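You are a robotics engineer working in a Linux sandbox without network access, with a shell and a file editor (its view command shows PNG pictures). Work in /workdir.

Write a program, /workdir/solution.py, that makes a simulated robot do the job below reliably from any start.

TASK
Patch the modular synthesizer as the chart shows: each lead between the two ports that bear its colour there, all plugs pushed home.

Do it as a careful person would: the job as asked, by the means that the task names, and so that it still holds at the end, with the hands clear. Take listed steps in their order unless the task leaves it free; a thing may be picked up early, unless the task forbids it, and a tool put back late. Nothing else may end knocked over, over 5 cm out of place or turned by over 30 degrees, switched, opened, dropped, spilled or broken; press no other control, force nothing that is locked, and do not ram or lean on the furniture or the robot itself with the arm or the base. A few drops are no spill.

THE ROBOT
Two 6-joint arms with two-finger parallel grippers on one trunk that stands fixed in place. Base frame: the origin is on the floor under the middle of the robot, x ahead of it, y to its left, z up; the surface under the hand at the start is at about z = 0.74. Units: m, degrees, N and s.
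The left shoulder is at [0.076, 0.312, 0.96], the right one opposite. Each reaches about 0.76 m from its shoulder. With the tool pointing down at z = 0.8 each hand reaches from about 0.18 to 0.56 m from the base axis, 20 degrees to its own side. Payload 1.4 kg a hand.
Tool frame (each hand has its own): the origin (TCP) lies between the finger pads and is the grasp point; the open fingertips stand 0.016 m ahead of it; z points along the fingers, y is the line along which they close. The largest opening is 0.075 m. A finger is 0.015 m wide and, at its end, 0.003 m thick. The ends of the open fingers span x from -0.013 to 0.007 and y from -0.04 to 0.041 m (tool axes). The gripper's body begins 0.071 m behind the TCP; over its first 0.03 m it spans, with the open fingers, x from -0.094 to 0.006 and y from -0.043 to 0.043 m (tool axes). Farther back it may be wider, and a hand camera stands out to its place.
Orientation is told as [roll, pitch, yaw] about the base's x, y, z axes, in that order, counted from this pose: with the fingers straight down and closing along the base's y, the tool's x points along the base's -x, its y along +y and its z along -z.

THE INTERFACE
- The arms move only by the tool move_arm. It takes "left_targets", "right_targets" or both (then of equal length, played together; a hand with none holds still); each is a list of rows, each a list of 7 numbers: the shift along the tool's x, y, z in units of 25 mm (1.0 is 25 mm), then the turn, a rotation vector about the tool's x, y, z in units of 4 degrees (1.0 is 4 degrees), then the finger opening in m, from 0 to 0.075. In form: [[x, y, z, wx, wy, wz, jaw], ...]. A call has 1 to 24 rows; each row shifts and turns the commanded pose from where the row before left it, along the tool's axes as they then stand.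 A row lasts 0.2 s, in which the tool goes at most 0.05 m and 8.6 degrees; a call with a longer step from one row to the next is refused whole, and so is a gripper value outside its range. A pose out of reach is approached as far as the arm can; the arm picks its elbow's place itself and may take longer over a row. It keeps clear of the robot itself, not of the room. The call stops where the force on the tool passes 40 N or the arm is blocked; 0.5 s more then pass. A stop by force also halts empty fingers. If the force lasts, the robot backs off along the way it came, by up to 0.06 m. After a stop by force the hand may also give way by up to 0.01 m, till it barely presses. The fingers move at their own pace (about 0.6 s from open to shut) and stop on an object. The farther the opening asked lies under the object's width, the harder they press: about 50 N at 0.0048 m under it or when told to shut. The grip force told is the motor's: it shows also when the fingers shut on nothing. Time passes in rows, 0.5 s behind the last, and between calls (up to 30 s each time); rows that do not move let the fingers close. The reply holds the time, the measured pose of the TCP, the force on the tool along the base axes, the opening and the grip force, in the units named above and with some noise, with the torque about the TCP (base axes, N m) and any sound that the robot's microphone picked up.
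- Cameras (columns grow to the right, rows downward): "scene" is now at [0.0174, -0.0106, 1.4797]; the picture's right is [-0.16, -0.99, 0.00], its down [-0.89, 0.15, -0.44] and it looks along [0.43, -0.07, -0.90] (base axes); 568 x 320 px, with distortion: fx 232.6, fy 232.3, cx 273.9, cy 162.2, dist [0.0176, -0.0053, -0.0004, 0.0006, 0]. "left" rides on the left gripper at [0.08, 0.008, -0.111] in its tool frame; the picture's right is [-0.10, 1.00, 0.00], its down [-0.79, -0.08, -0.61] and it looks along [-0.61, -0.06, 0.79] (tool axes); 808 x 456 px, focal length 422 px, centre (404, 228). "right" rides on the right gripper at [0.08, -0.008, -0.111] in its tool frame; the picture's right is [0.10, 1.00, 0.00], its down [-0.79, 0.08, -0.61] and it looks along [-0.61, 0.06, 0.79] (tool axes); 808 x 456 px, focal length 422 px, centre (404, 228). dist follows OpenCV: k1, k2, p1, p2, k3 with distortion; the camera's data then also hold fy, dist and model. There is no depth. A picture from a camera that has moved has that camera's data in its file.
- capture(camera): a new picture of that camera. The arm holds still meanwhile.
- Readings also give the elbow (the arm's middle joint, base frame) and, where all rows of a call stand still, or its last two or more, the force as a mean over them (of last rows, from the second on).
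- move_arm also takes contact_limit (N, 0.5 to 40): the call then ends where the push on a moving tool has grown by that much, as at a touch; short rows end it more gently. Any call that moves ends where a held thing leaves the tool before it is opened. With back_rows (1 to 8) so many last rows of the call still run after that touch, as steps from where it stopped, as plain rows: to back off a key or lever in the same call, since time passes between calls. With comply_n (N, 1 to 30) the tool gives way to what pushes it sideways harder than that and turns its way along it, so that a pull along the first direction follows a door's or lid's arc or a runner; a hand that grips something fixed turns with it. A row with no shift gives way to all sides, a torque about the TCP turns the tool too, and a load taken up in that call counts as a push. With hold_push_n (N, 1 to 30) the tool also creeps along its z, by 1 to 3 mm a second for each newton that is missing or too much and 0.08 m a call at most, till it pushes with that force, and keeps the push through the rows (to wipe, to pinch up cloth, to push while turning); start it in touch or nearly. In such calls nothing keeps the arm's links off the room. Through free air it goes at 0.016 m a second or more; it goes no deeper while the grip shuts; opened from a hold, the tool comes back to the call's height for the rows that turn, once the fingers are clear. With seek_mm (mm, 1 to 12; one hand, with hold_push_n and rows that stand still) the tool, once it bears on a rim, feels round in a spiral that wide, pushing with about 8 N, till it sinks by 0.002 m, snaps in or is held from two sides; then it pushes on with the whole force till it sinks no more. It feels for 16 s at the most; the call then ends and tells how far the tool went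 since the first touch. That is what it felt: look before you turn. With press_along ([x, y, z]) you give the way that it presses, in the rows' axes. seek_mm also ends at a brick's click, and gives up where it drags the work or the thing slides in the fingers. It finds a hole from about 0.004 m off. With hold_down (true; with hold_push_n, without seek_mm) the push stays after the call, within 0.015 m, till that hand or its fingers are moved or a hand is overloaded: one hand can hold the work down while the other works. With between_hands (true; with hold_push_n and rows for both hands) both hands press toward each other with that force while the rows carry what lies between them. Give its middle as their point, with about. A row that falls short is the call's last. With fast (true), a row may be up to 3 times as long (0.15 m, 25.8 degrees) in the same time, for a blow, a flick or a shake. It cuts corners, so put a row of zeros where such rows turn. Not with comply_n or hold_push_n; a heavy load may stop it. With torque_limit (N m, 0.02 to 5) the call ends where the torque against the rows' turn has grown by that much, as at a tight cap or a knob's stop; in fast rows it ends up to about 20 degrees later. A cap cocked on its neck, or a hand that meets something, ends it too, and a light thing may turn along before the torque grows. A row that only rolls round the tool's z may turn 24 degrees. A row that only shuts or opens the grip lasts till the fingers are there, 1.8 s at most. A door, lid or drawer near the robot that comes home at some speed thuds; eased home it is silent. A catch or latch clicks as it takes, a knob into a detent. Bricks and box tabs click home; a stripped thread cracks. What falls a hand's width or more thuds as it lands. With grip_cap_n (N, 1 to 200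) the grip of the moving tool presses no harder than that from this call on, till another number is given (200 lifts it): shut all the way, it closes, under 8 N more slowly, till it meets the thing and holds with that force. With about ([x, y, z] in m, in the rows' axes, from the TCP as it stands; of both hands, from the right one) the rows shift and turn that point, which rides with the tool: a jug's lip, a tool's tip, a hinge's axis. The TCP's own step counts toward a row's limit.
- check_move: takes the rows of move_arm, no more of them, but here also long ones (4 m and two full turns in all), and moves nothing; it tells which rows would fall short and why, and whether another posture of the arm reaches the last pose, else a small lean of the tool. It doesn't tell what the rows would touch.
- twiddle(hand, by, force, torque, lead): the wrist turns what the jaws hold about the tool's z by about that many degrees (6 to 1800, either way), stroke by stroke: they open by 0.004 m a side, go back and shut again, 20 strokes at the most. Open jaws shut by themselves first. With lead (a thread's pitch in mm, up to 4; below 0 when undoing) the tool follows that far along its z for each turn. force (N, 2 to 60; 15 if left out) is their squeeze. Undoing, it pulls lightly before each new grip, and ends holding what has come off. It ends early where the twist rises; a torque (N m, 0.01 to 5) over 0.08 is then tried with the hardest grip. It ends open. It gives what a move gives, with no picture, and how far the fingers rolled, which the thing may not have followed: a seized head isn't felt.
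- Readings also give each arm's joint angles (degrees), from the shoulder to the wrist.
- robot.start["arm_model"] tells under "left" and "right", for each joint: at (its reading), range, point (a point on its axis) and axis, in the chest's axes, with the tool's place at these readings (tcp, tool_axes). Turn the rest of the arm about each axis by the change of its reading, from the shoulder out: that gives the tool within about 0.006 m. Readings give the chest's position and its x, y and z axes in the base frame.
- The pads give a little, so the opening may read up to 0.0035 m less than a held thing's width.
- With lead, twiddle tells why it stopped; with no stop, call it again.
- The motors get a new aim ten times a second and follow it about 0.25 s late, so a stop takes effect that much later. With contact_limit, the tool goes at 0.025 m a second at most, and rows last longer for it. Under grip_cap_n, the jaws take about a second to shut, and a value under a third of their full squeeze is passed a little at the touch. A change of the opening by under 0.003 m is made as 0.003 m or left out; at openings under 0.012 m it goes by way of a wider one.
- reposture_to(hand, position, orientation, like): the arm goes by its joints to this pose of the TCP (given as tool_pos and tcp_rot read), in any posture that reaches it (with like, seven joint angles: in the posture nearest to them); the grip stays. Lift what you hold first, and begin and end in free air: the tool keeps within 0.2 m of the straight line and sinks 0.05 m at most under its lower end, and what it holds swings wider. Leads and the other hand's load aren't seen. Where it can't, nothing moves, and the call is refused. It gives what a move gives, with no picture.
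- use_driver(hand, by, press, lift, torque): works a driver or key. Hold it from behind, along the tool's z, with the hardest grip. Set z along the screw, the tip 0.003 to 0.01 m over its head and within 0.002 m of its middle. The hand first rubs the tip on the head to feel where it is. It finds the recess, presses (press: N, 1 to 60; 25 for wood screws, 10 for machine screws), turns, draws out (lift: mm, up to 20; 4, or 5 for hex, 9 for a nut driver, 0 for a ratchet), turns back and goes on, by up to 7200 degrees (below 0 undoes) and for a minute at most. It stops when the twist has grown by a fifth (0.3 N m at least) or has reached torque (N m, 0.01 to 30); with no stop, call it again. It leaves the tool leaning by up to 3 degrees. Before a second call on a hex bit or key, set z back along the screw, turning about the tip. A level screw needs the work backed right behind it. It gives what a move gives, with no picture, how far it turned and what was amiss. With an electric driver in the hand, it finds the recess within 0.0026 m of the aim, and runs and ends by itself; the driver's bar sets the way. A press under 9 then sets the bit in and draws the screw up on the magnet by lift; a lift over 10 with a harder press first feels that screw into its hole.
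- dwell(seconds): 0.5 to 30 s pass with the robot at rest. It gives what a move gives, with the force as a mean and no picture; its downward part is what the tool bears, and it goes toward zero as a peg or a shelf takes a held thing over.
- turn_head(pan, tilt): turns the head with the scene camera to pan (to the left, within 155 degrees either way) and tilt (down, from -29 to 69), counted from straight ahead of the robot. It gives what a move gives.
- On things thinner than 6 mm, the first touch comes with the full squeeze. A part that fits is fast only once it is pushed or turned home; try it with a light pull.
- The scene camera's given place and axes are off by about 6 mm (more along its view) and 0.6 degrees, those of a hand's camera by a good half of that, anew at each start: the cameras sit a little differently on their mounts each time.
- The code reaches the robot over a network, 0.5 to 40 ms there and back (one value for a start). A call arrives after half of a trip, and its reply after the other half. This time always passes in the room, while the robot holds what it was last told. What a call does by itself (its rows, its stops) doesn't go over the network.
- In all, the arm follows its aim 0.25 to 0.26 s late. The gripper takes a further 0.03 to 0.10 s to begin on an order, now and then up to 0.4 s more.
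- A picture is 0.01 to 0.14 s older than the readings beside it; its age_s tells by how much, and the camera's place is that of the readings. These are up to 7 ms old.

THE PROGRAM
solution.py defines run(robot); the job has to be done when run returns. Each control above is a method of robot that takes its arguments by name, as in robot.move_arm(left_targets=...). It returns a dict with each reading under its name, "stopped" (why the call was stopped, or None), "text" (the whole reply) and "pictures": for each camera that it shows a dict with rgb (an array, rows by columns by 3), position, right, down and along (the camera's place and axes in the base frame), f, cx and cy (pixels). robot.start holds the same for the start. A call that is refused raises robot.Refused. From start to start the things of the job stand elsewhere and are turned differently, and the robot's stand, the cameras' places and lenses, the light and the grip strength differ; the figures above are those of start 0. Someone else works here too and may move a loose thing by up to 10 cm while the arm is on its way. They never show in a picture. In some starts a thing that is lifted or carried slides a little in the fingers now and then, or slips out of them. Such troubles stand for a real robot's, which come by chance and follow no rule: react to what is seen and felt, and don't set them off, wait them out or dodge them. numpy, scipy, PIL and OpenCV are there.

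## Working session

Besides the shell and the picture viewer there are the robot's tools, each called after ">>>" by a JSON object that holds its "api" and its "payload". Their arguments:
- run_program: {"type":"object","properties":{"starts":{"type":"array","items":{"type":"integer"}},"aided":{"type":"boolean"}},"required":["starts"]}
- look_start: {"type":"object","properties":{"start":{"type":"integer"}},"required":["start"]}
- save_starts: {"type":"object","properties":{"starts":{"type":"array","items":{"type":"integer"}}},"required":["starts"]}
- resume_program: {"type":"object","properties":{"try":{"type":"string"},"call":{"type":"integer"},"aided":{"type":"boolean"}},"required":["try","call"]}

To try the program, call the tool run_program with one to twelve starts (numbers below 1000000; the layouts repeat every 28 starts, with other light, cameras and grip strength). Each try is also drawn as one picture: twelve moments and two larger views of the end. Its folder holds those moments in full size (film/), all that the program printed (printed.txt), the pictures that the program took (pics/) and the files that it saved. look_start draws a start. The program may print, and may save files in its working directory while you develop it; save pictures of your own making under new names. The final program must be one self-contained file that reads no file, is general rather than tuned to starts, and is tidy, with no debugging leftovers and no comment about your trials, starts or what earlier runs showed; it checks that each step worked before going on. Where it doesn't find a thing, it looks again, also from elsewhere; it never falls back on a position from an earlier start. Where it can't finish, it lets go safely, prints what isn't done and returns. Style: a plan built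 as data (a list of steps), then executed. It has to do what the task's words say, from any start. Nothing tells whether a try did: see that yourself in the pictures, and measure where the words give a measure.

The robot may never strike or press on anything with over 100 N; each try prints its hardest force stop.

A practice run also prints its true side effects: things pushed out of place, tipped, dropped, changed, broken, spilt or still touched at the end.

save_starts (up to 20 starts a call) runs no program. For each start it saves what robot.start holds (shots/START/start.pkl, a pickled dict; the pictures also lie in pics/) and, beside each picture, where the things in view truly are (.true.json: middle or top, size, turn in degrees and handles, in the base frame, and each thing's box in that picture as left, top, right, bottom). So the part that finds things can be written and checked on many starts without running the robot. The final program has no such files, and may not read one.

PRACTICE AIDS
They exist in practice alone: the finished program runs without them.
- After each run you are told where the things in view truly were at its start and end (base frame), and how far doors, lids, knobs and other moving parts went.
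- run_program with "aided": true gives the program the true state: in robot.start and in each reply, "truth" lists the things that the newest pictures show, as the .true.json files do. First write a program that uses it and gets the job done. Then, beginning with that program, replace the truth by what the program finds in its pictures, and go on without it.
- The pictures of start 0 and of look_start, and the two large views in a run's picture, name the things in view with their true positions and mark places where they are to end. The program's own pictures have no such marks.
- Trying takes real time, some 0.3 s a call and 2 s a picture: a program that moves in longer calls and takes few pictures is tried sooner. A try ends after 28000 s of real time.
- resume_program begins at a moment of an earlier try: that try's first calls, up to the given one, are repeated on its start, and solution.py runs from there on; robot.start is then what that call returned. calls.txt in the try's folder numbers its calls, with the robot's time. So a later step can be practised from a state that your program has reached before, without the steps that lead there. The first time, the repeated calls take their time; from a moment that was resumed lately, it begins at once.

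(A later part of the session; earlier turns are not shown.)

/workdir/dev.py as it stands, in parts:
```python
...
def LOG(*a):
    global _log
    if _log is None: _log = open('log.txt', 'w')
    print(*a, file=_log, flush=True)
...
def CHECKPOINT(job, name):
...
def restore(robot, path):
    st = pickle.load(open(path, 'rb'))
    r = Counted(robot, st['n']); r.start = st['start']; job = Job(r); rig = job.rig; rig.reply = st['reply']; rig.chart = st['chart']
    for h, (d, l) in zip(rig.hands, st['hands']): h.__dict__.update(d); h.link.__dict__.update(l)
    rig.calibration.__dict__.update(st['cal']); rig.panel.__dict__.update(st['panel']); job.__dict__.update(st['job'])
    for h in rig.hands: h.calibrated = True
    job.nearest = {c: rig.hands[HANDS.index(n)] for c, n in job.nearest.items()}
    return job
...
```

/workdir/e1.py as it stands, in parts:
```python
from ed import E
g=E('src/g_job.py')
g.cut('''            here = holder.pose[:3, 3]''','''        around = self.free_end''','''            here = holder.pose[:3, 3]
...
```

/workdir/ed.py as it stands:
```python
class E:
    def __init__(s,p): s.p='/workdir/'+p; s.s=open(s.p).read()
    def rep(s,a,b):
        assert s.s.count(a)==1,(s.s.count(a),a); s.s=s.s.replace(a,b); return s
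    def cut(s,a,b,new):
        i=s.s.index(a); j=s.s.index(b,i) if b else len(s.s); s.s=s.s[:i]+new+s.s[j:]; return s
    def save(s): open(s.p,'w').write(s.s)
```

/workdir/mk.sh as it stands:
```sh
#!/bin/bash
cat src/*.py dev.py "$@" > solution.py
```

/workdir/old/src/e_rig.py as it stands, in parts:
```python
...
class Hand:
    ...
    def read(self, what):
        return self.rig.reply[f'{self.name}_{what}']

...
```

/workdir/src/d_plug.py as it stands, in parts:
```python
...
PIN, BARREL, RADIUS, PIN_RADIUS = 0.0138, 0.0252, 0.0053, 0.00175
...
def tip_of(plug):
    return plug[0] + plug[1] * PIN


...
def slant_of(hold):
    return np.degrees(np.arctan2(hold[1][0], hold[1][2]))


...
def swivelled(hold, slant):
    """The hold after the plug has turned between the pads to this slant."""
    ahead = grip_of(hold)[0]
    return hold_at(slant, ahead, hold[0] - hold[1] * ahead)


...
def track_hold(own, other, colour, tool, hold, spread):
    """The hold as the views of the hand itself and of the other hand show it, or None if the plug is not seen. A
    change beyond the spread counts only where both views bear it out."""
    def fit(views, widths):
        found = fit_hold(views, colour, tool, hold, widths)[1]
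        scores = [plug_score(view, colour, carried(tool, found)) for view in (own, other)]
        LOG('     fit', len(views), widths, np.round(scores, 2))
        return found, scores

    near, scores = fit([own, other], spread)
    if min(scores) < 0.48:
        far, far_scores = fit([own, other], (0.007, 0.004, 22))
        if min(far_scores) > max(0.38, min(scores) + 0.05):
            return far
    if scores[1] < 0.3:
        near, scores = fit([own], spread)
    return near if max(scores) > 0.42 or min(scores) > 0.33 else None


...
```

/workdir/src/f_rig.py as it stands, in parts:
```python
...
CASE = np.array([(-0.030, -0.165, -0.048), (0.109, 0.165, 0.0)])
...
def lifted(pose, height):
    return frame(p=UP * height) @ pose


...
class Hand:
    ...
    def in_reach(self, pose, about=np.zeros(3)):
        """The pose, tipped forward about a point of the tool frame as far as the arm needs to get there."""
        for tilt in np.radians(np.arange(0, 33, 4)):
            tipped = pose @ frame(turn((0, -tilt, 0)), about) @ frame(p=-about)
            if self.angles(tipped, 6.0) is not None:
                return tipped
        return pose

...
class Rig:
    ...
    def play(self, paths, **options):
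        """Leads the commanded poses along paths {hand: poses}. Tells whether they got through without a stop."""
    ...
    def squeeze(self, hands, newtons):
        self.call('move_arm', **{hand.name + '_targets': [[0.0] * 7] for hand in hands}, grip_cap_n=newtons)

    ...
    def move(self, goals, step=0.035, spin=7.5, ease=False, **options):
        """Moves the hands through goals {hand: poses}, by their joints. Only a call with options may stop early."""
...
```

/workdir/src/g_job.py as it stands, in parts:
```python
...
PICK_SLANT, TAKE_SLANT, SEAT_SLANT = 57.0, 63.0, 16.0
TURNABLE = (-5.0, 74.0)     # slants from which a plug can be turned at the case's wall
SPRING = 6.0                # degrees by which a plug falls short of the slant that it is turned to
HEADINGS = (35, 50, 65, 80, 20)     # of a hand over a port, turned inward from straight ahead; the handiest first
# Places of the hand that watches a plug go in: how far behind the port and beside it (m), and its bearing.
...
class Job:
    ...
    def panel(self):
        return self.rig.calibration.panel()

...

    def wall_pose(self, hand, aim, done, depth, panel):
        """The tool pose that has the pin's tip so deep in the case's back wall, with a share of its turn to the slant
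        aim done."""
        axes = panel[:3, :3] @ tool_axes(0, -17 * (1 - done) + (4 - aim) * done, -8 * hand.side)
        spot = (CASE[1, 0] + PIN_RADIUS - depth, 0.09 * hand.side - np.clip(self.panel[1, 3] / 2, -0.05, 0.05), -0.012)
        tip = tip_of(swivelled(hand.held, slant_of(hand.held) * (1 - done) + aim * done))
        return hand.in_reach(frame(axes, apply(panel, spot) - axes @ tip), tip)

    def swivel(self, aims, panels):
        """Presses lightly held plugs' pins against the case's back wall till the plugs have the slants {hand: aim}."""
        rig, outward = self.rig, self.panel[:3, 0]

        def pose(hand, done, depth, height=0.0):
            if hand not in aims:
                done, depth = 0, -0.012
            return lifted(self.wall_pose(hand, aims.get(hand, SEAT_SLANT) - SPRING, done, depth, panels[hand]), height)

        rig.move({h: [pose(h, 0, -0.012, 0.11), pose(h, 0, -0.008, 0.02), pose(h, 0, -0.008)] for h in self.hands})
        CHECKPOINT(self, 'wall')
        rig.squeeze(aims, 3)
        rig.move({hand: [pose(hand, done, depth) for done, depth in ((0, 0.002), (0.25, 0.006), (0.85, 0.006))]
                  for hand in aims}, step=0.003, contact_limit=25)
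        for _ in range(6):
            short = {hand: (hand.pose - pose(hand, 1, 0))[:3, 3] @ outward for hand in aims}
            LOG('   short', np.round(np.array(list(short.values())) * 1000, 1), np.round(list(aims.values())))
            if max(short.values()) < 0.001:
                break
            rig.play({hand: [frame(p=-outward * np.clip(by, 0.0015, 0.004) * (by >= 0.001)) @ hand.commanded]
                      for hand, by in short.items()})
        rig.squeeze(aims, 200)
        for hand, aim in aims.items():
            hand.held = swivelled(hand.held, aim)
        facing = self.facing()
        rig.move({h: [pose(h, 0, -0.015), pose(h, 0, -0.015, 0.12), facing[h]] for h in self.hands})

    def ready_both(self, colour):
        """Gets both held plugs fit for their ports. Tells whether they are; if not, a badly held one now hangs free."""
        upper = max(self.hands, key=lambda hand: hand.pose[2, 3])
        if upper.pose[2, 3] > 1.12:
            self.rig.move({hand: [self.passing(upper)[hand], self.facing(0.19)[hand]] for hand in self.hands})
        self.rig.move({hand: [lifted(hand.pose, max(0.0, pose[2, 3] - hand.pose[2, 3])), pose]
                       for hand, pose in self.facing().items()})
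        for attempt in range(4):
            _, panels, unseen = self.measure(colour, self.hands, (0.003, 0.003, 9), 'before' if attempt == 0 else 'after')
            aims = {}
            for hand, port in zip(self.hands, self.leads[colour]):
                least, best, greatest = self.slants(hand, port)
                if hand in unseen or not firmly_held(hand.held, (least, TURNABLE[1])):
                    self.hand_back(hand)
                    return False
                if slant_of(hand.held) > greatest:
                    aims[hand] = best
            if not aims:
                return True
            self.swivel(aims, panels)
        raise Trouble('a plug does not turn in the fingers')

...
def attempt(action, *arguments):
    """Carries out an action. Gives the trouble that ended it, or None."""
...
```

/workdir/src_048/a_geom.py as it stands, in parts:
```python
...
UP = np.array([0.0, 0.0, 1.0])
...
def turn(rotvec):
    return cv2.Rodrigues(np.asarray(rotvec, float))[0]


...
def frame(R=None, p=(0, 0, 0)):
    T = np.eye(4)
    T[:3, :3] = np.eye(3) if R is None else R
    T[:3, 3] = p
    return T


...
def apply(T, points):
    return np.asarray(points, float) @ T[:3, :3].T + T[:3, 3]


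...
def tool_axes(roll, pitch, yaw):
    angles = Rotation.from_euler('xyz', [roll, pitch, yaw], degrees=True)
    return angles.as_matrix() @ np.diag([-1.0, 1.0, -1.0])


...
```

```bash
cd /workdir && cp -r src src_053 && python3 - <<'EOF'
from ed import E
e = E('src/g_job.py')
e.rep("""SPRING = 6.0                # degrees by which a plug falls short of the slant that it is turned to
""", "")
e.cut("    def wall_pose(", "    def ready_both(", '''    def wall_pose(self, hand, aim, done, depth, panel):
        """The tool pose that has the pin's tip so deep in the case's back wall, with a share of its turn to the slant
        aim done. The tip rides up the wall as the plug comes upright, so that friction helps the turn."""
        pitch, slant = -17 * (1 - done) + (4 - aim) * done, slant_of(hand.held) * (1 - done) + aim * done
        axes = panel[:3, :3] @ tool_axes(0, pitch, -8 * hand.side)
        spot = (CASE[1, 0] + PIN_RADIUS - depth, 0.09 * hand.side - np.clip(self.panel[1, 3] / 2, -0.05, 0.05),
                -0.013 - 0.013 * np.sin(np.radians(slant + pitch)))
        tip = tip_of(swivelled(hand.held, slant))
        return hand.in_reach(frame(axes, apply(panel, spot) - axes @ tip), tip)

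    def swivel(self, aims, panels, more):
        """Presses lightly held plugs' pins against the case's back wall till the plugs have the slants {hand: aim}.
        As the pads spring back, it turns them farther than that, and by more degrees on top."""
        rig, outward = self.rig, self.panel[:3, 0]

        def pose(hand, done, depth, height=0.0):
            if hand not in aims:
                done, depth = 0, -0.012
            aim = 1.5 * aims.get(hand, SEAT_SLANT) - 16 - more
            return lifted(self.wall_pose(hand, aim, done, depth, panels[hand]), height)

        rig.move({h: [pose(h, 0, -0.012, 0.12), pose(h, 0, -0.008, 0.03), pose(h, 0, -0.008)] for h in self.hands})
        CHECKPOINT(self, 'wall')
        rig.squeeze(aims, 3)
        rig.move({hand: [pose(hand, done, depth) for done, depth in ((0, 0.004), (0.15, 0.008), (0.85, 0.008))]
                  for hand in aims}, step=0.003, contact_limit=25)
        for _ in range(6):
            short = {hand: (hand.pose - pose(hand, 1, 0))[:3, 3] @ outward for hand in aims}
            LOG('   short', np.round(np.array(list(short.values())) * 1000, 1), np.round(list(aims.values())), [np.round((hand.pose - pose(hand, 1, 0))[2, 3] * 1000, 1) for hand in aims])
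            if max(short.values()) < 0.001:
                break
            rig.play({hand: [frame(p=(0.4 * UP - outward) * np.clip(by, 0.0015, 0.004) * (by >= 0.001)) @ hand.commanded]
                      for hand, by in short.items()})
        rig.squeeze(aims, 200)
        for hand, aim in aims.items():
            hand.held = swivelled(hand.held, aim)
        facing = self.facing()
        rig.move({h: [pose(h, 0, -0.015), pose(h, 0, -0.015, 0.13), facing[h]] for h in self.hands})

''')
e.rep("self.swivel(aims, panels)", "self.swivel(aims, panels, 4 * attempt)")
e.save()
e = E('src/d_plug.py')
e.rep("""        if min(far_scores) > max(0.38, min(scores) + 0.05):
""", """        if min(far_scores) > max(0.38, min(scores) + 0.05) and far_scores[0] > scores[0] - 0.03:
""")
e.rep("return near if max(scores) > 0.42 or min(scores) > 0.33 else None", "return near if scores[0] > 0.33 or scores[1] > 0.42 else None")
e.save()
EOF
ls runs/053_start500051/ck_* runs/053_start500040/ck_* | tr '\n' ' '; grep -h "     fit" runs/053*/log.txt | awk '{print $2}' | sort | uniq -c
```

```text
runs/053_start500040/ck_103_seated.pkl runs/053_start500040/ck_104_over.pkl runs/053_start500040/ck_118_done.pkl runs/053_start500040/ck_118_seated.pkl runs/053_start500040/ck_133_picked.pkl runs/053_start500040/ck_150_taken.pkl runs/053_start500040/ck_156_wall.pkl runs/053_start500040/ck_167_turned.pkl runs/053_start500040/ck_168_over.pkl runs/053_start500040/ck_183_seated.pkl runs/053_start500040/ck_184_over.pkl runs/053_start500040/ck_198_done.pkl runs/053_start500040/ck_198_seated.pkl runs/053_start500040/ck_19_done.pkl runs/053_start500040/ck_215_picked.pkl runs/053_start500040/ck_233_taken.pkl runs/053_start500040/ck_239_wall.pkl runs/053_start500040/ck_249_turned.pkl runs/053_start500040/ck_250_over.pkl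 runs/053_start500040/ck_264_seated.pkl runs/053_start500040/ck_265_over.pkl runs/053_start500040/ck_279_done.pkl runs/053_start500040/ck_279_seated.pkl runs/053_start500040/ck_294_picked.pkl runs/053_start500040/ck_311_taken.pkl runs/053_start500040/ck_317_wall.pkl runs/053_start500040/ck_327_wall.pkl runs/053_start500040/ck_335_wall.pkl runs/053_start500040/ck_345_turned.pkl runs/053_start500040/ck_346_over.pkl runs/053_start500040/ck_35_done.pkl runs/053_start500040/ck_360_seated.pkl runs/053_start500040/ck_361_over.pkl runs/053_start500040/ck_373_done.pkl runs/053_start500040/ck_373_seated.pkl runs/053_start500040/ck_387_picked.pkl runs/053_start500040/ck_39_done.pkl runs/053_start500040/ck_3_done.pkl runs/053_start500040/ck_404_taken.pkl runs/053_start500040/ck_410_wall.pkl runs/053_start500040/ck_420_turned.pkl runs/053_start500040/ck_421_over.pkl runs/053_start500040/ck_433_over.pkl runs/053_start500040/ck_446_seated.pkl runs/053_start500040/ck_447_over.pkl runs/053_start500040/ck_460_done.pkl runs/053_start500040/ck_460_seated.pkl runs/053_start500040/ck_475_picked.pkl runs/053_start500040/ck_500_taken.pkl runs/053_start500040/ck_506_wall.pkl runs/053_start500040/ck_516_turned.pkl runs/053_start500040/ck_517_over.pkl runs/053_start500040/ck_533_seated.pkl runs/053_start500040/ck_534_over.pkl runs/053_start500040/ck_547_done.pkl runs/053_start500040/ck_547_seated.pkl runs/053_start500040/ck_54_picked.pkl runs/053_start500040/ck_562_picked.pkl runs/053_start500040/ck_577_taken.pkl runs/053_start500040/ck_583_wall.pkl runs/053_start500040/ck_592_turned.pkl runs/053_start500040/ck_593_over.pkl runs/053_start500040/ck_607_seated.pkl runs/053_start500040/ck_608_over.pkl runs/053_start500040/ck_620_done.pkl runs/053_start500040/ck_620_seated.pkl runs/053_start500040/ck_624_done.pkl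 runs/053_start500040/ck_625_done.pkl runs/053_start500040/ck_71_taken.pkl runs/053_start500040/ck_77_wall.pkl runs/053_start500040/ck_89_turned.pkl runs/053_start500040/ck_90_over.pkl runs/053_start500051/ck_104_seated.pkl runs/053_start500051/ck_105_over.pkl runs/053_start500051/ck_119_done.pkl runs/053_start500051/ck_119_seated.pkl runs/053_start500051/ck_134_picked.pkl runs/053_start500051/ck_150_taken.pkl runs/053_start500051/ck_156_wall.pkl runs/053_start500051/ck_167_turned.pkl runs/053_start500051/ck_168_over.pkl runs/053_start500051/ck_180_seated.pkl runs/053_start500051/ck_181_over.pkl runs/053_start500051/ck_194_done.pkl runs/053_start500051/ck_194_seated.pkl runs/053_start500051/ck_19_done.pkl runs/053_start500051/ck_211_picked.pkl runs/053_start500051/ck_227_taken.pkl runs/053_start500051/ck_233_wall.pkl runs/053_start500051/ck_238_trouble.pkl runs/053_start500051/ck_258_taken.pkl runs/053_start500051/ck_264_wall.pkl runs/053_start500051/ck_274_turned.pkl runs/053_start500051/ck_275_over.pkl runs/053_start500051/ck_288_seated.pkl runs/053_start500051/ck_289_over.pkl runs/053_start500051/ck_308_done.pkl runs/053_start500051/ck_308_seated.pkl runs/053_start500051/ck_323_picked.pkl runs/053_start500051/ck_338_taken.pkl runs/053_start500051/ck_344_wall.pkl runs/053_start500051/ck_354_turned.pkl runs/053_start500051/ck_355_over.pkl runs/053_start500051/ck_35_done.pkl runs/053_start500051/ck_367_seated.pkl runs/053_start500051/ck_368_over.pkl runs/053_start500051/ck_381_done.pkl runs/053_start500051/ck_381_seated.pkl runs/053_start500051/ck_394_picked.pkl runs/053_start500051/ck_39_done.pkl runs/053_start500051/ck_3_done.pkl runs/053_start500051/ck_409_taken.pkl runs/053_start500051/ck_415_wall.pkl runs/053_start500051/ck_426_turned.pkl runs/053_start500051/ck_427_over.pkl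 runs/053_start500051/ck_452_seated.pkl runs/053_start500051/ck_453_over.pkl runs/053_start500051/ck_468_done.pkl runs/053_start500051/ck_468_seated.pkl runs/053_start500051/ck_482_picked.pkl runs/053_start500051/ck_498_taken.pkl runs/053_start500051/ck_504_wall.pkl runs/053_start500051/ck_514_turned.pkl runs/053_start500051/ck_515_over.pkl runs/053_start500051/ck_527_seated.pkl runs/053_start500051/ck_528_over.pkl runs/053_start500051/ck_539_done.pkl runs/053_start500051/ck_539_seated.pkl runs/053_start500051/ck_54_picked.pkl runs/053_start500051/ck_554_picked.pkl runs/053_start500051/ck_572_taken.pkl runs/053_start500051/ck_578_wall.pkl runs/053_start500051/ck_588_turned.pkl runs/053_start500051/ck_589_over.pkl runs/053_start500051/ck_603_seated.pkl runs/053_start500051/ck_604_over.pkl runs/053_start500051/ck_618_done.pkl runs/053_start500051/ck_618_seated.pkl runs/053_start500051/ck_625_done.pkl runs/053_start500051/ck_626_done.pkl runs/053_start500051/ck_73_taken.pkl runs/053_start500051/ck_79_wall.pkl runs/053_start500051/ck_91_turned.pkl runs/053_start500051/ck_92_over.pkl      11 1
    362 2
```

```bash
cd /workdir && sed -i 's/scores\[0\] > 0.33 or scores\[1\] > 0.42/scores[0] > 0.36 or scores[1] > 0.42 or min(scores) > 0.33/' src/d_plug.py && cat > x2.py <<'EOF'

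def run(robot):
    import glob
    cands = {'227': ('053_start500051', 'yellow'), '311': ('053_start500040', 'green'), '71': ('053_start500039', 'red')}
    path = open('/workdir/which.txt').read().split()
    job = restore(robot, f'/workdir/runs/{path[0]}/{path[1]}'); rig = job.rig; L, R = job.hands
    LOG(attempt(job.ready_both, path[2]))
EOF
./mk.sh x2.py; echo "053_start500051 ck_227_taken.pkl yellow" > which.txt; grep -n "=======\|CHECKPOINT taken\|CHECKPOINT wall" runs/053_start500039/log.txt | tr '\n' ' ' | cut -c1-1500; grep -A22 "CHECKPOINT taken 227" runs/053_start500051/log.txt | cut -c1-200
```

```text
1:======= find the synthesizer 8:======= gauge the right arm 39:======= gauge the left arm 70:======= read the chart 81:======= red 144:CHECKPOINT taken 67 160:CHECKPOINT wall 73 186:CHECKPOINT wall 85 265:======= orange 327:CHECKPOINT taken 150 343:CHECKPOINT wall 156 428:======= yellow 512:CHECKPOINT taken 232 528:CHECKPOINT wall 238 554:CHECKPOINT wall 250 578:CHECKPOINT wall 261 600:CHECKPOINT wall 271 632:CHECKPOINT wall 286 715:======= green 777:CHECKPOINT taken 352 793:CHECKPOINT wall 358 817:CHECKPOINT wall 369 839:CHECKPOINT wall 379 921:======= blue 985:CHECKPOINT taken 446 1001:CHECKPOINT wall 452 1027:CHECKPOINT wall 464 1115:======= purple 1188:CHECKPOINT taken 540 1204:CHECKPOINT wall 546 1228:CHECKPOINT wall 557 1311:======= white 1380:CHECKPOINT taken 623 1397:CHECKPOINT wall 629 1422:CHECKPOINT wall 640 1507:======= check that the plugs are home 1533:======= red 1534:======= orange 1535:======= yellow 1536:======= green 1537:======= blue 1538:======= purple 1539:======= white 1540:======= check that the plugs are home 1541:======= take the hands clear 
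CHECKPOINT taken 227
#228 move_arm t=292.1  L 15 [0.3719, 0.072, 0.98] F[-1.0, 0.1, -0.2] w0.0098/52.2 R 15 [0.3675, -0.114, 0.9757] F[-0.8, -0.5, -0.7] w0.0096/51.9  
   arrived [[4.4, 0.3], [3.6, 0.5]]
#229 move_arm t=293.3  L 3 [0.3693, 0.0717, 0.9111] F[0.4, -0.5, 1.3] w0.0098/52.6 R 3 [0.3665, -0.1142, 0.9064] F[0.6, 0.0, 2.2] w0.0096/52.2  
   arrived [[5.3, 0.2], [3.3, 0.3]]
#230 dwell t=294.3 {'seconds': 0.5}  
#231 capture left 
#232 capture right 
   panel left 41 [1.1 0.3]
   panel right 37 [1.4 0.1]
     fit 2 (0.003, 0.003, 9) [0.72 0.69]
   hold left True [10.1 -0.2 19.3] 61.1 [15.8 -0.4] tilt 49.2 
     fit 2 (0.003, 0.003, 9) [0.65 0.65]
   hold right True [ 7.7  0.1 20.4] 56.6 [14.4  0.6] tilt 44.7 
#233 move_arm t=299.1  L 8 [0.5016, 0.0737, 0.8077] F[-4.7, 2.7, 1.1] w0.0098/51.9 R 8 [0.5046, -0.1011, 0.806] F[3.7, 1.2, -0.7] w0.0096/52.0  
   arrived [[3.4, 0.5], [4.0, 0.5]]
CHECKPOINT wall 233
#234 move_arm t=300.3 {'grip_cap_n': 3} L 1 [0.5025, 0.0736, 0.8077] F[-0.4, -1.1, 0.9] w0.0106/6.5 R 1 [0.5066, -0.1014, 0.8076] F[-0.2, 0.6, 1.6] w0.0103/6.5  
#235 move_arm t=303.6 {'contact_limit': 25} L 11 [0.4896, 0.0735, 0.8178] F[4.5, -0.6, 0.6] w0.0106/5.0 R 11 [0.4952, -0.1025, 0.8146] F[-2.3, -2.1, 0.2] w0.0106/5.0  
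   short [12.6  9.9] [16. 16.]
#236 move_arm t=304.4  L 1 [0.4876, 0.0738, 0.817] F[9.4, -3.0, -0.6] w0.0108/5.5 R 1 [0.4892, -0.1036, 0.8114] F[7.6, 1.9, 0.0] w0.0108/6.1  
   short [10.6  3.9] [16. 16.]
#237 move_arm t=305.1  L 1 [0.4837, 0.0735, 0.8168] F[8.4, -1.3, 0.4] w0.0108/5.6 R 1 [0.4859, -0.1041, 0.8114] F[6.3, 1.6, -0.3] w0.0106/5.3  
```

>>> {"api": "resume_program", "payload": {"try": "053_start500051", "call": 227}}

```text
start 500051: the program ran to its end; ended at 309 s after 15 calls; force stops 0; side effects: yellow patch a is still touched; yellow patch b is still touched; yellow patch is still touched; picture: runs/054_start500051/film.png
truly, at the start (base frame, m): red patch lead middle [0.37, 0.339, 0.751]; red plug middle [0.355, 0.242, 0.754], turned 34.0 degrees; red plug middle [0.393, 0.244, 0.754], turned 92.0 degrees; orange patch lead middle [0.443, 0.342, 0.751]; orange plug middle [0.427, 0.245, 0.754], turned 41.0 degrees; orange plug middle [0.465, 0.246, 0.754], turned 164.0 degrees; yellow patch lead middle [0.391, -0.398, 0.751]; yellow plug middle [0.376, -0.301, 0.754], turned 90.0 degrees; yellow plug middle [0.414, -0.302, 0.754], turned 141.0 degrees; green patch lead middle [0.461, -0.401, 0.751]; green plug middle [0.446, -0.304, 0.754], turned 162.0 degrees; green plug middle [0.484, -0.305, 0.754], turned 19.0 degrees; blue patch lead middle [0.299, 0.337, 0.751]; blue plug middle [0.283, 0.239, 0.754], turned 40.0 degrees; blue plug middle [0.321, 0.241, 0.754], turned 52.0 degrees; purple patch lead middle [0.251, -0.393, 0.751]
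truly, at the end (base frame, m): red patch lead middle [0.421, 0.068, 0.815]; red plug middle [0.369, 0.093, 0.799], turned 127.0 degrees; red plug middle [0.407, 0.033, 0.799], turned 95.0 degrees; orange patch lead middle [0.414, 0.042, 0.822]; orange plug middle [0.405, 0.094, 0.799], turned 134.0 degrees; orange plug middle [0.373, 0.001, 0.799], turned 89.0 degrees; yellow patch lead middle [0.404, -0.036, 0.9]; yellow plug middle [0.377, -0.116, 0.89], turned 22.0 degrees; yellow plug middle [0.377, 0.066, 0.893], turned 105.0 degrees; green patch lead middle [0.461, -0.401, 0.751]; green plug middle [0.446, -0.304, 0.754], turned 163.0 degrees; green plug middle [0.484, -0.305, 0.755], turned 47.0 degrees; blue patch lead middle [0.298, 0.337, 0.751]; blue plug middle [0.283, 0.239, 0.755], turned 19.0 degrees; blue plug middle [0.321, 0.241, 0.755], turned 42.0 degrees; purple patch lead middle [0.251, -0.393, 0.751]
```

```bash
cd /workdir && grep -v "panel\|arrived" runs/054_start500051/log.txt | cut -c1-200; echo "053_start500040 ck_311_taken.pkl green" > which.txt
```

```text
#228 move_arm t=292.2  L 15 [0.3712, 0.0717, 0.98] F[-3.6, 2.7, -2.2] w0.0098/51.6 R 15 [0.3679, -0.1133, 0.9756] F[-3.5, -3.0, -1.6] w0.0096/51.8  
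#229 move_arm t=293.4  L 3 [0.3689, 0.0714, 0.9108] F[1.4, -0.8, 1.0] w0.0098/52.0 R 3 [0.3667, -0.114, 0.9061] F[0.2, -0.4, 1.5] w0.0096/52.0  
#230 dwell t=294.4 {'seconds': 0.5}  
#231 capture left 
#232 capture right 
     fit 2 (0.003, 0.003, 9) [0.68 0.66]
   hold left True [10.  -0.1 19.3] 61.2 [15.8 -0.3] tilt 49.5 
     fit 2 (0.003, 0.003, 9) [0.64 0.59]
   hold right True [ 7.5  0.  20.3] 56.7 [14.2  0.6] tilt 44.7 
#233 move_arm t=298.7  L 8 [0.5019, 0.0735, 0.7991] F[-1.1, 1.7, 1.6] w0.0098/52.1 R 8 [0.5056, -0.1015, 0.7985] F[0.0, -0.2, 1.7] w0.0096/51.7  
CHECKPOINT wall 233
#234 move_arm t=299.5 {'grip_cap_n': 3} L 1 [0.5011, 0.0739, 0.7979] F[0.6, -0.8, 0.9] w0.0106/6.8 R 1 [0.5054, -0.1015, 0.7968] F[4.7, 0.9, 0.0] w0.0103/6.6  
#235 move_arm t=302.7 {'contact_limit': 25} L 13 [0.486, 0.0742, 0.814] F[3.8, -0.1, 0.7] w0.0106/5.9 R 13 [0.4927, -0.1035, 0.8111] F[-3.1, -1.8, 0.7] w0.0108/6.5  
   short [9.  6.8] [16. 16.] [np.float64(0.5), np.float64(-3.2)]
#236 move_arm t=303.5  L 1 [0.4839, 0.074, 0.8142] F[9.9, -2.8, 0.3] w0.0108/5.7 R 1 [0.4882, -0.1046, 0.8092] F[6.3, 1.9, -0.7] w0.0106/5.7  
   short [6.9 2.3] [16. 16.] [np.float64(0.7), np.float64(-5.0)]
#237 move_arm t=304.2  L 1 [0.4769, 0.0741, 0.8158] F[7.6, -1.9, 1.1] w0.0108/4.8 R 1 [0.4862, -0.1049, 0.81] F[7.3, 2.2, -1.2] w0.0106/5.6  
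   short [-0.1  0.3] [16. 16.] [np.float64(2.2), np.float64(-4.2)]
#238 move_arm t=305.5 {'grip_cap_n': 200} L 1 [0.4767, 0.0741, 0.8159] F[6.2, -0.9, -0.5] w0.0098/51.4 R 1 [0.486, -0.1045, 0.8101] F[5.1, 2.1, -1.7] w0.0098/52.0  
#239 move_arm t=308.1  L 10 [0.3702, 0.0707, 0.9092] F[2.9, -2.0, -0.5] w0.0098/51.8 R 10 [0.3685, -0.1163, 0.9049] F[3.2, 3.2, 0.3] w0.0098/51.9  
#240 dwell t=309.1 {'seconds': 0.5}  
#241 capture left 
#242 capture right 
     fit 2 (0.003, 0.003, 9) [0.65 0.7 ]
   hold left True [-0.9 -0.2 28.5] 29.3 [15.9  5.4] tilt 18.0 
     fit 2 (0.003, 0.003, 9) [0.63 0.61]
   hold right True [-0.2 -0.1 26. ] 23.0 [14.4  2. ] tilt 11.3 
None
```

>>> {"api": "resume_program", "payload": {"try": "053_start500040", "call": 311}}

```text
start 500040: the program ran to its end; ended at 407 s after 16 calls; force stops 0; side effects: green patch a is still touched; green patch b is still touched; green patch is still touched; picture: runs/055_start500040/film.png
truly, at the start (base frame, m): red patch lead middle [0.377, 0.273, 0.751]; red plug middle [0.352, 0.178, 0.754], turned 27.0 degrees; red plug middle [0.39, 0.175, 0.754], turned 85.0 degrees; orange patch lead middle [0.45, 0.268, 0.751]; orange plug middle [0.424, 0.173, 0.754], turned 34.0 degrees; orange plug middle [0.462, 0.17, 0.754], turned 157.0 degrees; yellow patch lead middle [0.374, -0.494, 0.751]; yellow plug middle [0.363, -0.396, 0.754], turned 87.0 degrees; yellow plug middle [0.401, -0.399, 0.754], turned 139.0 degrees; green patch lead middle [0.444, -0.5, 0.751]; green plug middle [0.433, -0.402, 0.754], turned 160.0 degrees; green plug middle [0.471, -0.405, 0.754], turned 16.0 degrees; blue patch lead middle [0.306, 0.278, 0.751]; blue plug middle [0.28, 0.183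, 0.754], turned 34.0 degrees; blue plug middle [0.318, 0.18, 0.754], turned 46.0 degrees; purple patch lead middle [0.235, -0.482, 0.751]
truly, at the end (base frame, m): red patch lead middle [0.404, -0.001, 0.815]; red plug middle [0.349, 0.027, 0.799], turned 133.0 degrees; red plug middle [0.383, -0.035, 0.799], turned 98.0 degrees; orange patch lead middle [0.413, -0.025, 0.823]; orange plug middle [0.385, 0.025, 0.799], turned 152.0 degrees; orange plug middle [0.346, -0.065, 0.799], turned 88.0 degrees; yellow patch lead middle [0.403, -0.085, 0.823]; yellow plug middle [0.381, -0.096, 0.799], turned 32.0 degrees; yellow plug middle [0.347, -0.034, 0.799], turned 88.0 degrees; green patch lead middle [0.382, -0.073, 0.901]; green plug middle [0.35, -0.154, 0.889], turned 19.0 degrees; green plug middle [0.343, 0.027, 0.895], turned 94.0 degrees; blue patch lead middle [0.306, 0.278, 0.751]; blue plug middle [0.28, 0.183, 0.755], turned 122.0 degrees; blue plug middle [0.318, 0.18, 0.755], turned 30.0 degrees; purple patch lead middle [0.235, -0.482, 0.751]
```

```bash
cd /workdir && grep -v "panel\|arrived" runs/055_start500040/log.txt | cut -c1-200; echo "053_start500039 ck_232_taken.pkl yellow" > which.txt
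```

```text
#312 move_arm t=389.7  L 15 [0.3374, 0.0246, 0.9832] F[1.4, -0.9, 0.3] w0.0096/59.9 R 15 [0.3404, -0.1488, 0.9796] F[1.5, 0.9, 2.0] w0.0096/60.3  
#313 move_arm t=390.9  L 3 [0.3377, 0.0244, 0.9137] F[-0.8, 1.0, 1.8] w0.0096/60.8 R 3 [0.3409, -0.1476, 0.9082] F[1.2, -0.1, 2.3] w0.0096/59.8  
#314 dwell t=391.9 {'seconds': 0.5}  
#315 capture left 
#316 capture right 
     fit 2 (0.003, 0.003, 9) [0.5  0.66]
   hold left True [10.8 -0.1 18.5] 62.1 [16.1 -1.2] tilt 49.8 
     fit 2 (0.003, 0.003, 9) [0.61 0.7 ]
   hold right True [ 7.7  0.  20.7] 56.9 [14.6  0.9] tilt 45.0 
#317 move_arm t=395.6  L 8 [0.4836, 0.0207, 0.8035] F[-0.5, -0.9, 1.5] w0.0096/60.4 R 8 [0.4782, -0.1481, 0.8011] F[-0.8, -0.3, 1.6] w0.0096/60.6  
CHECKPOINT wall 317
#318 move_arm t=396.8 {'grip_cap_n': 3} L 1 [0.4836, 0.0218, 0.8025] F[-0.1, -0.1, 0.1] w0.0106/8.1 R 1 [0.4766, -0.1486, 0.7988] F[1.6, 0.1, 1.0] w0.0106/8.1  
#319 move_arm t=400.0 {'contact_limit': 25} L 13 [0.4674, 0.0217, 0.8178] F[0.5, 1.2, -0.9] w0.0106/6.2 R 13 [0.4583, -0.1469, 0.8125] F[-1.8, -1.4, -0.5] w0.0106/6.9  
   short [9.3 6.4] [16. 16.] [np.float64(2.6), np.float64(-4.0)]
#320 move_arm t=400.7  L 1 [0.4648, 0.0218, 0.8179] F[6.9, -2.2, 0.8] w0.0108/6.6 R 1 [0.4542, -0.1469, 0.8122] F[4.0, 1.0, -0.1] w0.0106/7.2  
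   short [6.7 2.3] [16. 16.] [np.float64(2.8), np.float64(-4.2)]
#321 move_arm t=401.5  L 1 [0.46, 0.0224, 0.8194] F[6.5, -3.5, -0.1] w0.0108/6.1 R 1 [0.4521, -0.1469, 0.8134] F[6.1, 0.1, -1.6] w0.0106/7.0  
   short [1.9 0.2] [16. 16.] [np.float64(4.3), np.float64(-3.0)]
#322 move_arm t=402.2  L 1 [0.4569, 0.0227, 0.82] F[6.8, -3.4, 0.6] w0.0106/6.7 R 1 [0.4521, -0.1469, 0.8134] F[5.5, 0.0, -0.6] w0.0106/6.8  
   short [-1.2  0.2] [16. 16.] [np.float64(4.9), np.float64(-3.0)]
#323 move_arm t=403.5 {'grip_cap_n': 200} L 1 [0.4564, 0.0231, 0.8202] F[8.4, -2.5, -0.7] w0.0096/60.1 R 1 [0.4521, -0.1463, 0.8147] F[-0.9, -1.1, 0.2] w0.0096/59.8  
#324 move_arm t=406.2  L 10 [0.3363, 0.0245, 0.9115] F[0.7, -1.0, 0.2] w0.0096/60.1 R 10 [0.3421, -0.1484, 0.9074] F[0.0, 0.6, 0.2] w0.0096/60.0  
#325 dwell t=407.2 {'seconds': 0.5}  
#326 capture left 
#327 capture right 
     fit 2 (0.003, 0.003, 9) [0.54 0.73]
   hold left True [ 0.4 -0.1 26.8] 21.8 [15.4  1.4] tilt 9.9 
     fit 2 (0.003, 0.003, 9) [0.59 0.7 ]
   hold right True [-1.   0.2 27.1] 21.2 [15.2  2.7] tilt 9.8 
None
```

>>> {"api": "resume_program", "payload": {"try": "053_start500039", "call": 232}}

```text
start 500039: the program ran to its end; ended at 334 s after 29 calls; force stops 0; side effects: yellow patch a is still touched; yellow patch b is still touched; yellow patch is still touched; picture: runs/056_start500039/film.png
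truly, at the start (base frame, m): red patch lead middle [0.315, 0.354, 0.751]; red plug middle [0.296, 0.258, 0.754], turned 31.0 degrees; red plug middle [0.334, 0.258, 0.754], turned 90.0 degrees; orange patch lead middle [0.387, 0.355, 0.751]; orange plug middle [0.368, 0.258, 0.754], turned 38.0 degrees; orange plug middle [0.406, 0.258, 0.754], turned 161.0 degrees; yellow patch lead middle [0.342, -0.362, 0.751]; yellow plug middle [0.33, -0.265, 0.754], turned 88.0 degrees; yellow plug middle [0.368, -0.267, 0.754], turned 139.0 degrees; green patch lead middle [0.412, -0.367, 0.751]; green plug middle [0.4, -0.269, 0.754], turned 160.0 degrees; green plug middle [0.438, -0.272, 0.754], turned 17.0 degrees; blue patch lead middle [0.243, 0.355, 0.751]; blue plug middle [0.224, 0.258, 0.754], turned 38.0 degrees; blue plug middle [0.262, 0.258, 0.754], turned 50.0 degrees; purple patch lead middle [0.203, -0.353, 0.751]
truly, at the end (base frame, m): red patch lead middle [0.328, 0.137, 0.812]; red plug middle [0.303, 0.078, 0.799], turned 116.0 degrees; red plug middle [0.26, 0.135, 0.799], turned 148.0 degrees; orange patch lead middle [0.332, 0.097, 0.825]; orange plug middle [0.296, 0.139, 0.799], turned 136.0 degrees; orange plug middle [0.271, 0.044, 0.799], turned 97.0 degrees; yellow patch lead middle [0.309, -0.009, 0.901]; yellow plug middle [0.279, -0.089, 0.889], turned 20.0 degrees; yellow plug middle [0.279, 0.089, 0.891], turned 94.0 degrees; green patch lead middle [0.412, -0.367, 0.751]; green plug middle [0.4, -0.269, 0.755], turned 157.0 degrees; green plug middle [0.438, -0.272, 0.754], turned 22.0 degrees; blue patch lead middle [0.243, 0.355, 0.751]; blue plug middle [0.224, 0.258, 0.754], turned 37.0 degrees; blue plug middle [0.262, 0.258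, 0.754], turned 49.0 degrees; purple patch lead middle [0.203, -0.353, 0.751]
```

```bash
cd /workdir && grep -v "panel\|arrived" runs/056_start500039/log.txt | cut -c1-200
```

```text
#233 move_arm t=299.3  L 15 [0.2809, 0.1028, 0.9736] F[2.6, -2.2, 1.5] w0.0099/58.2 R 15 [0.2766, -0.0941, 0.976] F[-0.4, 0.4, -0.1] w0.0095/58.5  
#234 move_arm t=300.5  L 3 [0.2779, 0.1031, 0.9039] F[-0.7, -1.1, 1.5] w0.0099/58.9 R 3 [0.275, -0.0937, 0.9077] F[-0.3, 2.1, 1.8] w0.0095/59.1  
#235 dwell t=301.5 {'seconds': 0.5}  
#236 capture left 
#237 capture right 
     fit 2 (0.003, 0.003, 9) [0.67 0.71]
   hold left True [11.6 -0.  17.9] 59.4 [16.5 -2.9] tilt 47.2 
     fit 2 (0.003, 0.003, 9) [0.69 0.66]
   hold right True [ 7.7  0.1 21.1] 55.5 [14.8  0.8] tilt 43.7 
#238 move_arm t=305.8  L 8 [0.4041, 0.1117, 0.7926] F[0.2, -0.6, 1.0] w0.0099/59.3 R 8 [0.414, -0.0698, 0.7979] F[-0.2, -0.2, 0.9] w0.0095/59.3  
CHECKPOINT wall 238
#239 move_arm t=307.0 {'grip_cap_n': 3} L 1 [0.4036, 0.1116, 0.7916] F[1.0, 0.4, 0.4] w0.0106/6.6 R 1 [0.4138, -0.0695, 0.797] F[-2.2, -2.4, 0.0] w0.0103/7.1  
#240 move_arm t=310.2 {'contact_limit': 25} L 13 [0.3925, 0.1086, 0.8081] F[4.0, 0.2, -1.6] w0.0106/6.8 R 13 [0.3976, -0.0736, 0.81] F[-2.0, -1.9, 0.6] w0.0106/5.0  
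   short [13.8  3.4] [11. 16.] [np.float64(-5.5), np.float64(-4.1)]
#241 move_arm t=310.9  L 1 [0.3911, 0.1086, 0.8087] F[7.6, -0.9, 1.1] w0.0106/6.9 R 1 [0.3961, -0.0734, 0.8096] F[4.3, 1.6, -0.1] w0.0106/5.1  
   short [12.4  1.9] [11. 16.] [np.float64(-4.8), np.float64(-4.5)]
#242 move_arm t=311.6  L 1 [0.3876, 0.1082, 0.8104] F[7.9, 0.2, 1.3] w0.0106/7.0 R 1 [0.3945, -0.0735, 0.8108] F[5.3, 1.4, -0.7] w0.0106/5.4  
   short [8.8 0.3] [11. 16.] [np.float64(-3.0), np.float64(-3.3)]
#243 move_arm t=312.8  L 1 [0.3801, 0.1079, 0.8121] F[5.9, -1.1, 0.9] w0.0106/5.4 R 1 [0.3942, -0.0735, 0.8109] F[4.4, 1.4, -1.0] w0.0106/5.2  
   short [ 1.3 -0. ] [11. 16.] [np.float64(-1.6), np.float64(-3.2)]
#244 move_arm t=313.6  L 1 [0.3771, 0.1081, 0.8129] F[6.1, -0.7, -0.2] w0.0106/4.6 R 1 [0.3941, -0.0735, 0.8109] F[4.0, 1.9, -1.0] w0.0106/5.4  
   short [-1.7 -0.1] [11. 16.] [np.float64(-0.9), np.float64(-3.2)]
#245 move_arm t=314.8 {'grip_cap_n': 200} L 1 [0.3768, 0.1081, 0.8129] F[3.4, 0.8, -0.6] w0.0099/58.9 R 1 [0.394, -0.0735, 0.8109] F[2.2, 0.0, -1.8] w0.0099/58.6  
#246 move_arm t=317.5  L 11 [0.2791, 0.102, 0.9034] F[-1.7, 1.9, -0.8] w0.0099/58.8 R 11 [0.275, -0.0913, 0.9053] F[-0.2, 0.4, 0.3] w0.0099/59.2  
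#247 dwell t=318.5 {'seconds': 0.5}  
#248 capture left 
#249 capture right 
     fit 2 (0.003, 0.003, 9) [0.58 0.71]
   hold left True [-1.2 -0.1 25.8] 18.5 [14.   1.7] tilt 6.5 
     fit 2 (0.003, 0.003, 9) [0.67 0.71]
   hold right True [-1.1  0.1 27.3] 16.0 [15.5  1.5] tilt 4.3 
#250 move_arm t=322.8  L 8 [0.3796, 0.1116, 0.8106] F[-0.6, -0.2, 1.2] w0.0099/59.2 R 8 [0.4004, -0.0732, 0.8125] F[0.5, 0.2, 1.4] w0.0099/58.9  
CHECKPOINT wall 250
#251 move_arm t=324.0 {'grip_cap_n': 3} L 1 [0.3782, 0.1118, 0.8088] F[2.2, -2.2, 0.2] w0.0106/6.5  
#252 move_arm t=326.3 {'contact_limit': 25} L 8 [0.3796, 0.1087, 0.8136] F[4.2, -1.6, 1.4] w0.0106/6.6  
   short [3.1] [11] [np.float64(-2.7)]
#253 move_arm t=327.0  L 1 [0.3785, 0.1087, 0.8135] F[6.9, -0.9, -0.1] w0.0106/6.8  
   short [2.] [11] [np.float64(-2.8)]
#254 move_arm t=327.7  L 1 [0.378, 0.1086, 0.8135] F[6.5, -0.1, -0.1] w0.0106/6.1  
   short [1.5] [11] [np.float64(-2.7)]
#255 move_arm t=328.5  L 1 [0.3776, 0.1084, 0.8136] F[7.6, -0.1, -1.4] w0.0106/6.9  
   short [1.] [11] [np.float64(-2.6)]
#256 move_arm t=329.2  L 1 [0.3768, 0.1083, 0.8132] F[6.7, 0.0, -0.4] w0.0106/6.5  
   short [0.2] [11] [np.float64(-2.8)]
#257 move_arm t=329.9 {'grip_cap_n': 200} L 1 [0.3766, 0.1082, 0.813] F[3.2, 1.2, -0.7] w0.0099/58.7  
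#258 move_arm t=332.7  L 11 [0.2775, 0.1024, 0.9038] F[1.6, -1.2, 0.3] w0.0099/59.6 R 11 [0.2758, -0.0934, 0.9052] F[2.8, 1.6, 0.4] w0.0099/58.7  
#259 dwell t=333.7 {'seconds': 0.5}  
#260 capture left 
#261 capture right 
     fit 2 (0.003, 0.003, 9) [0.54 0.68]
   hold left True [-2.8  0.  26.3] 13.9 [14.2  2.3] tilt 2.1 
     fit 2 (0.003, 0.003, 9) [0.68 0.68]
   hold right True [-1.2  0.1 27.4] 16.9 [15.5  1.9] tilt 5.4 
None
```

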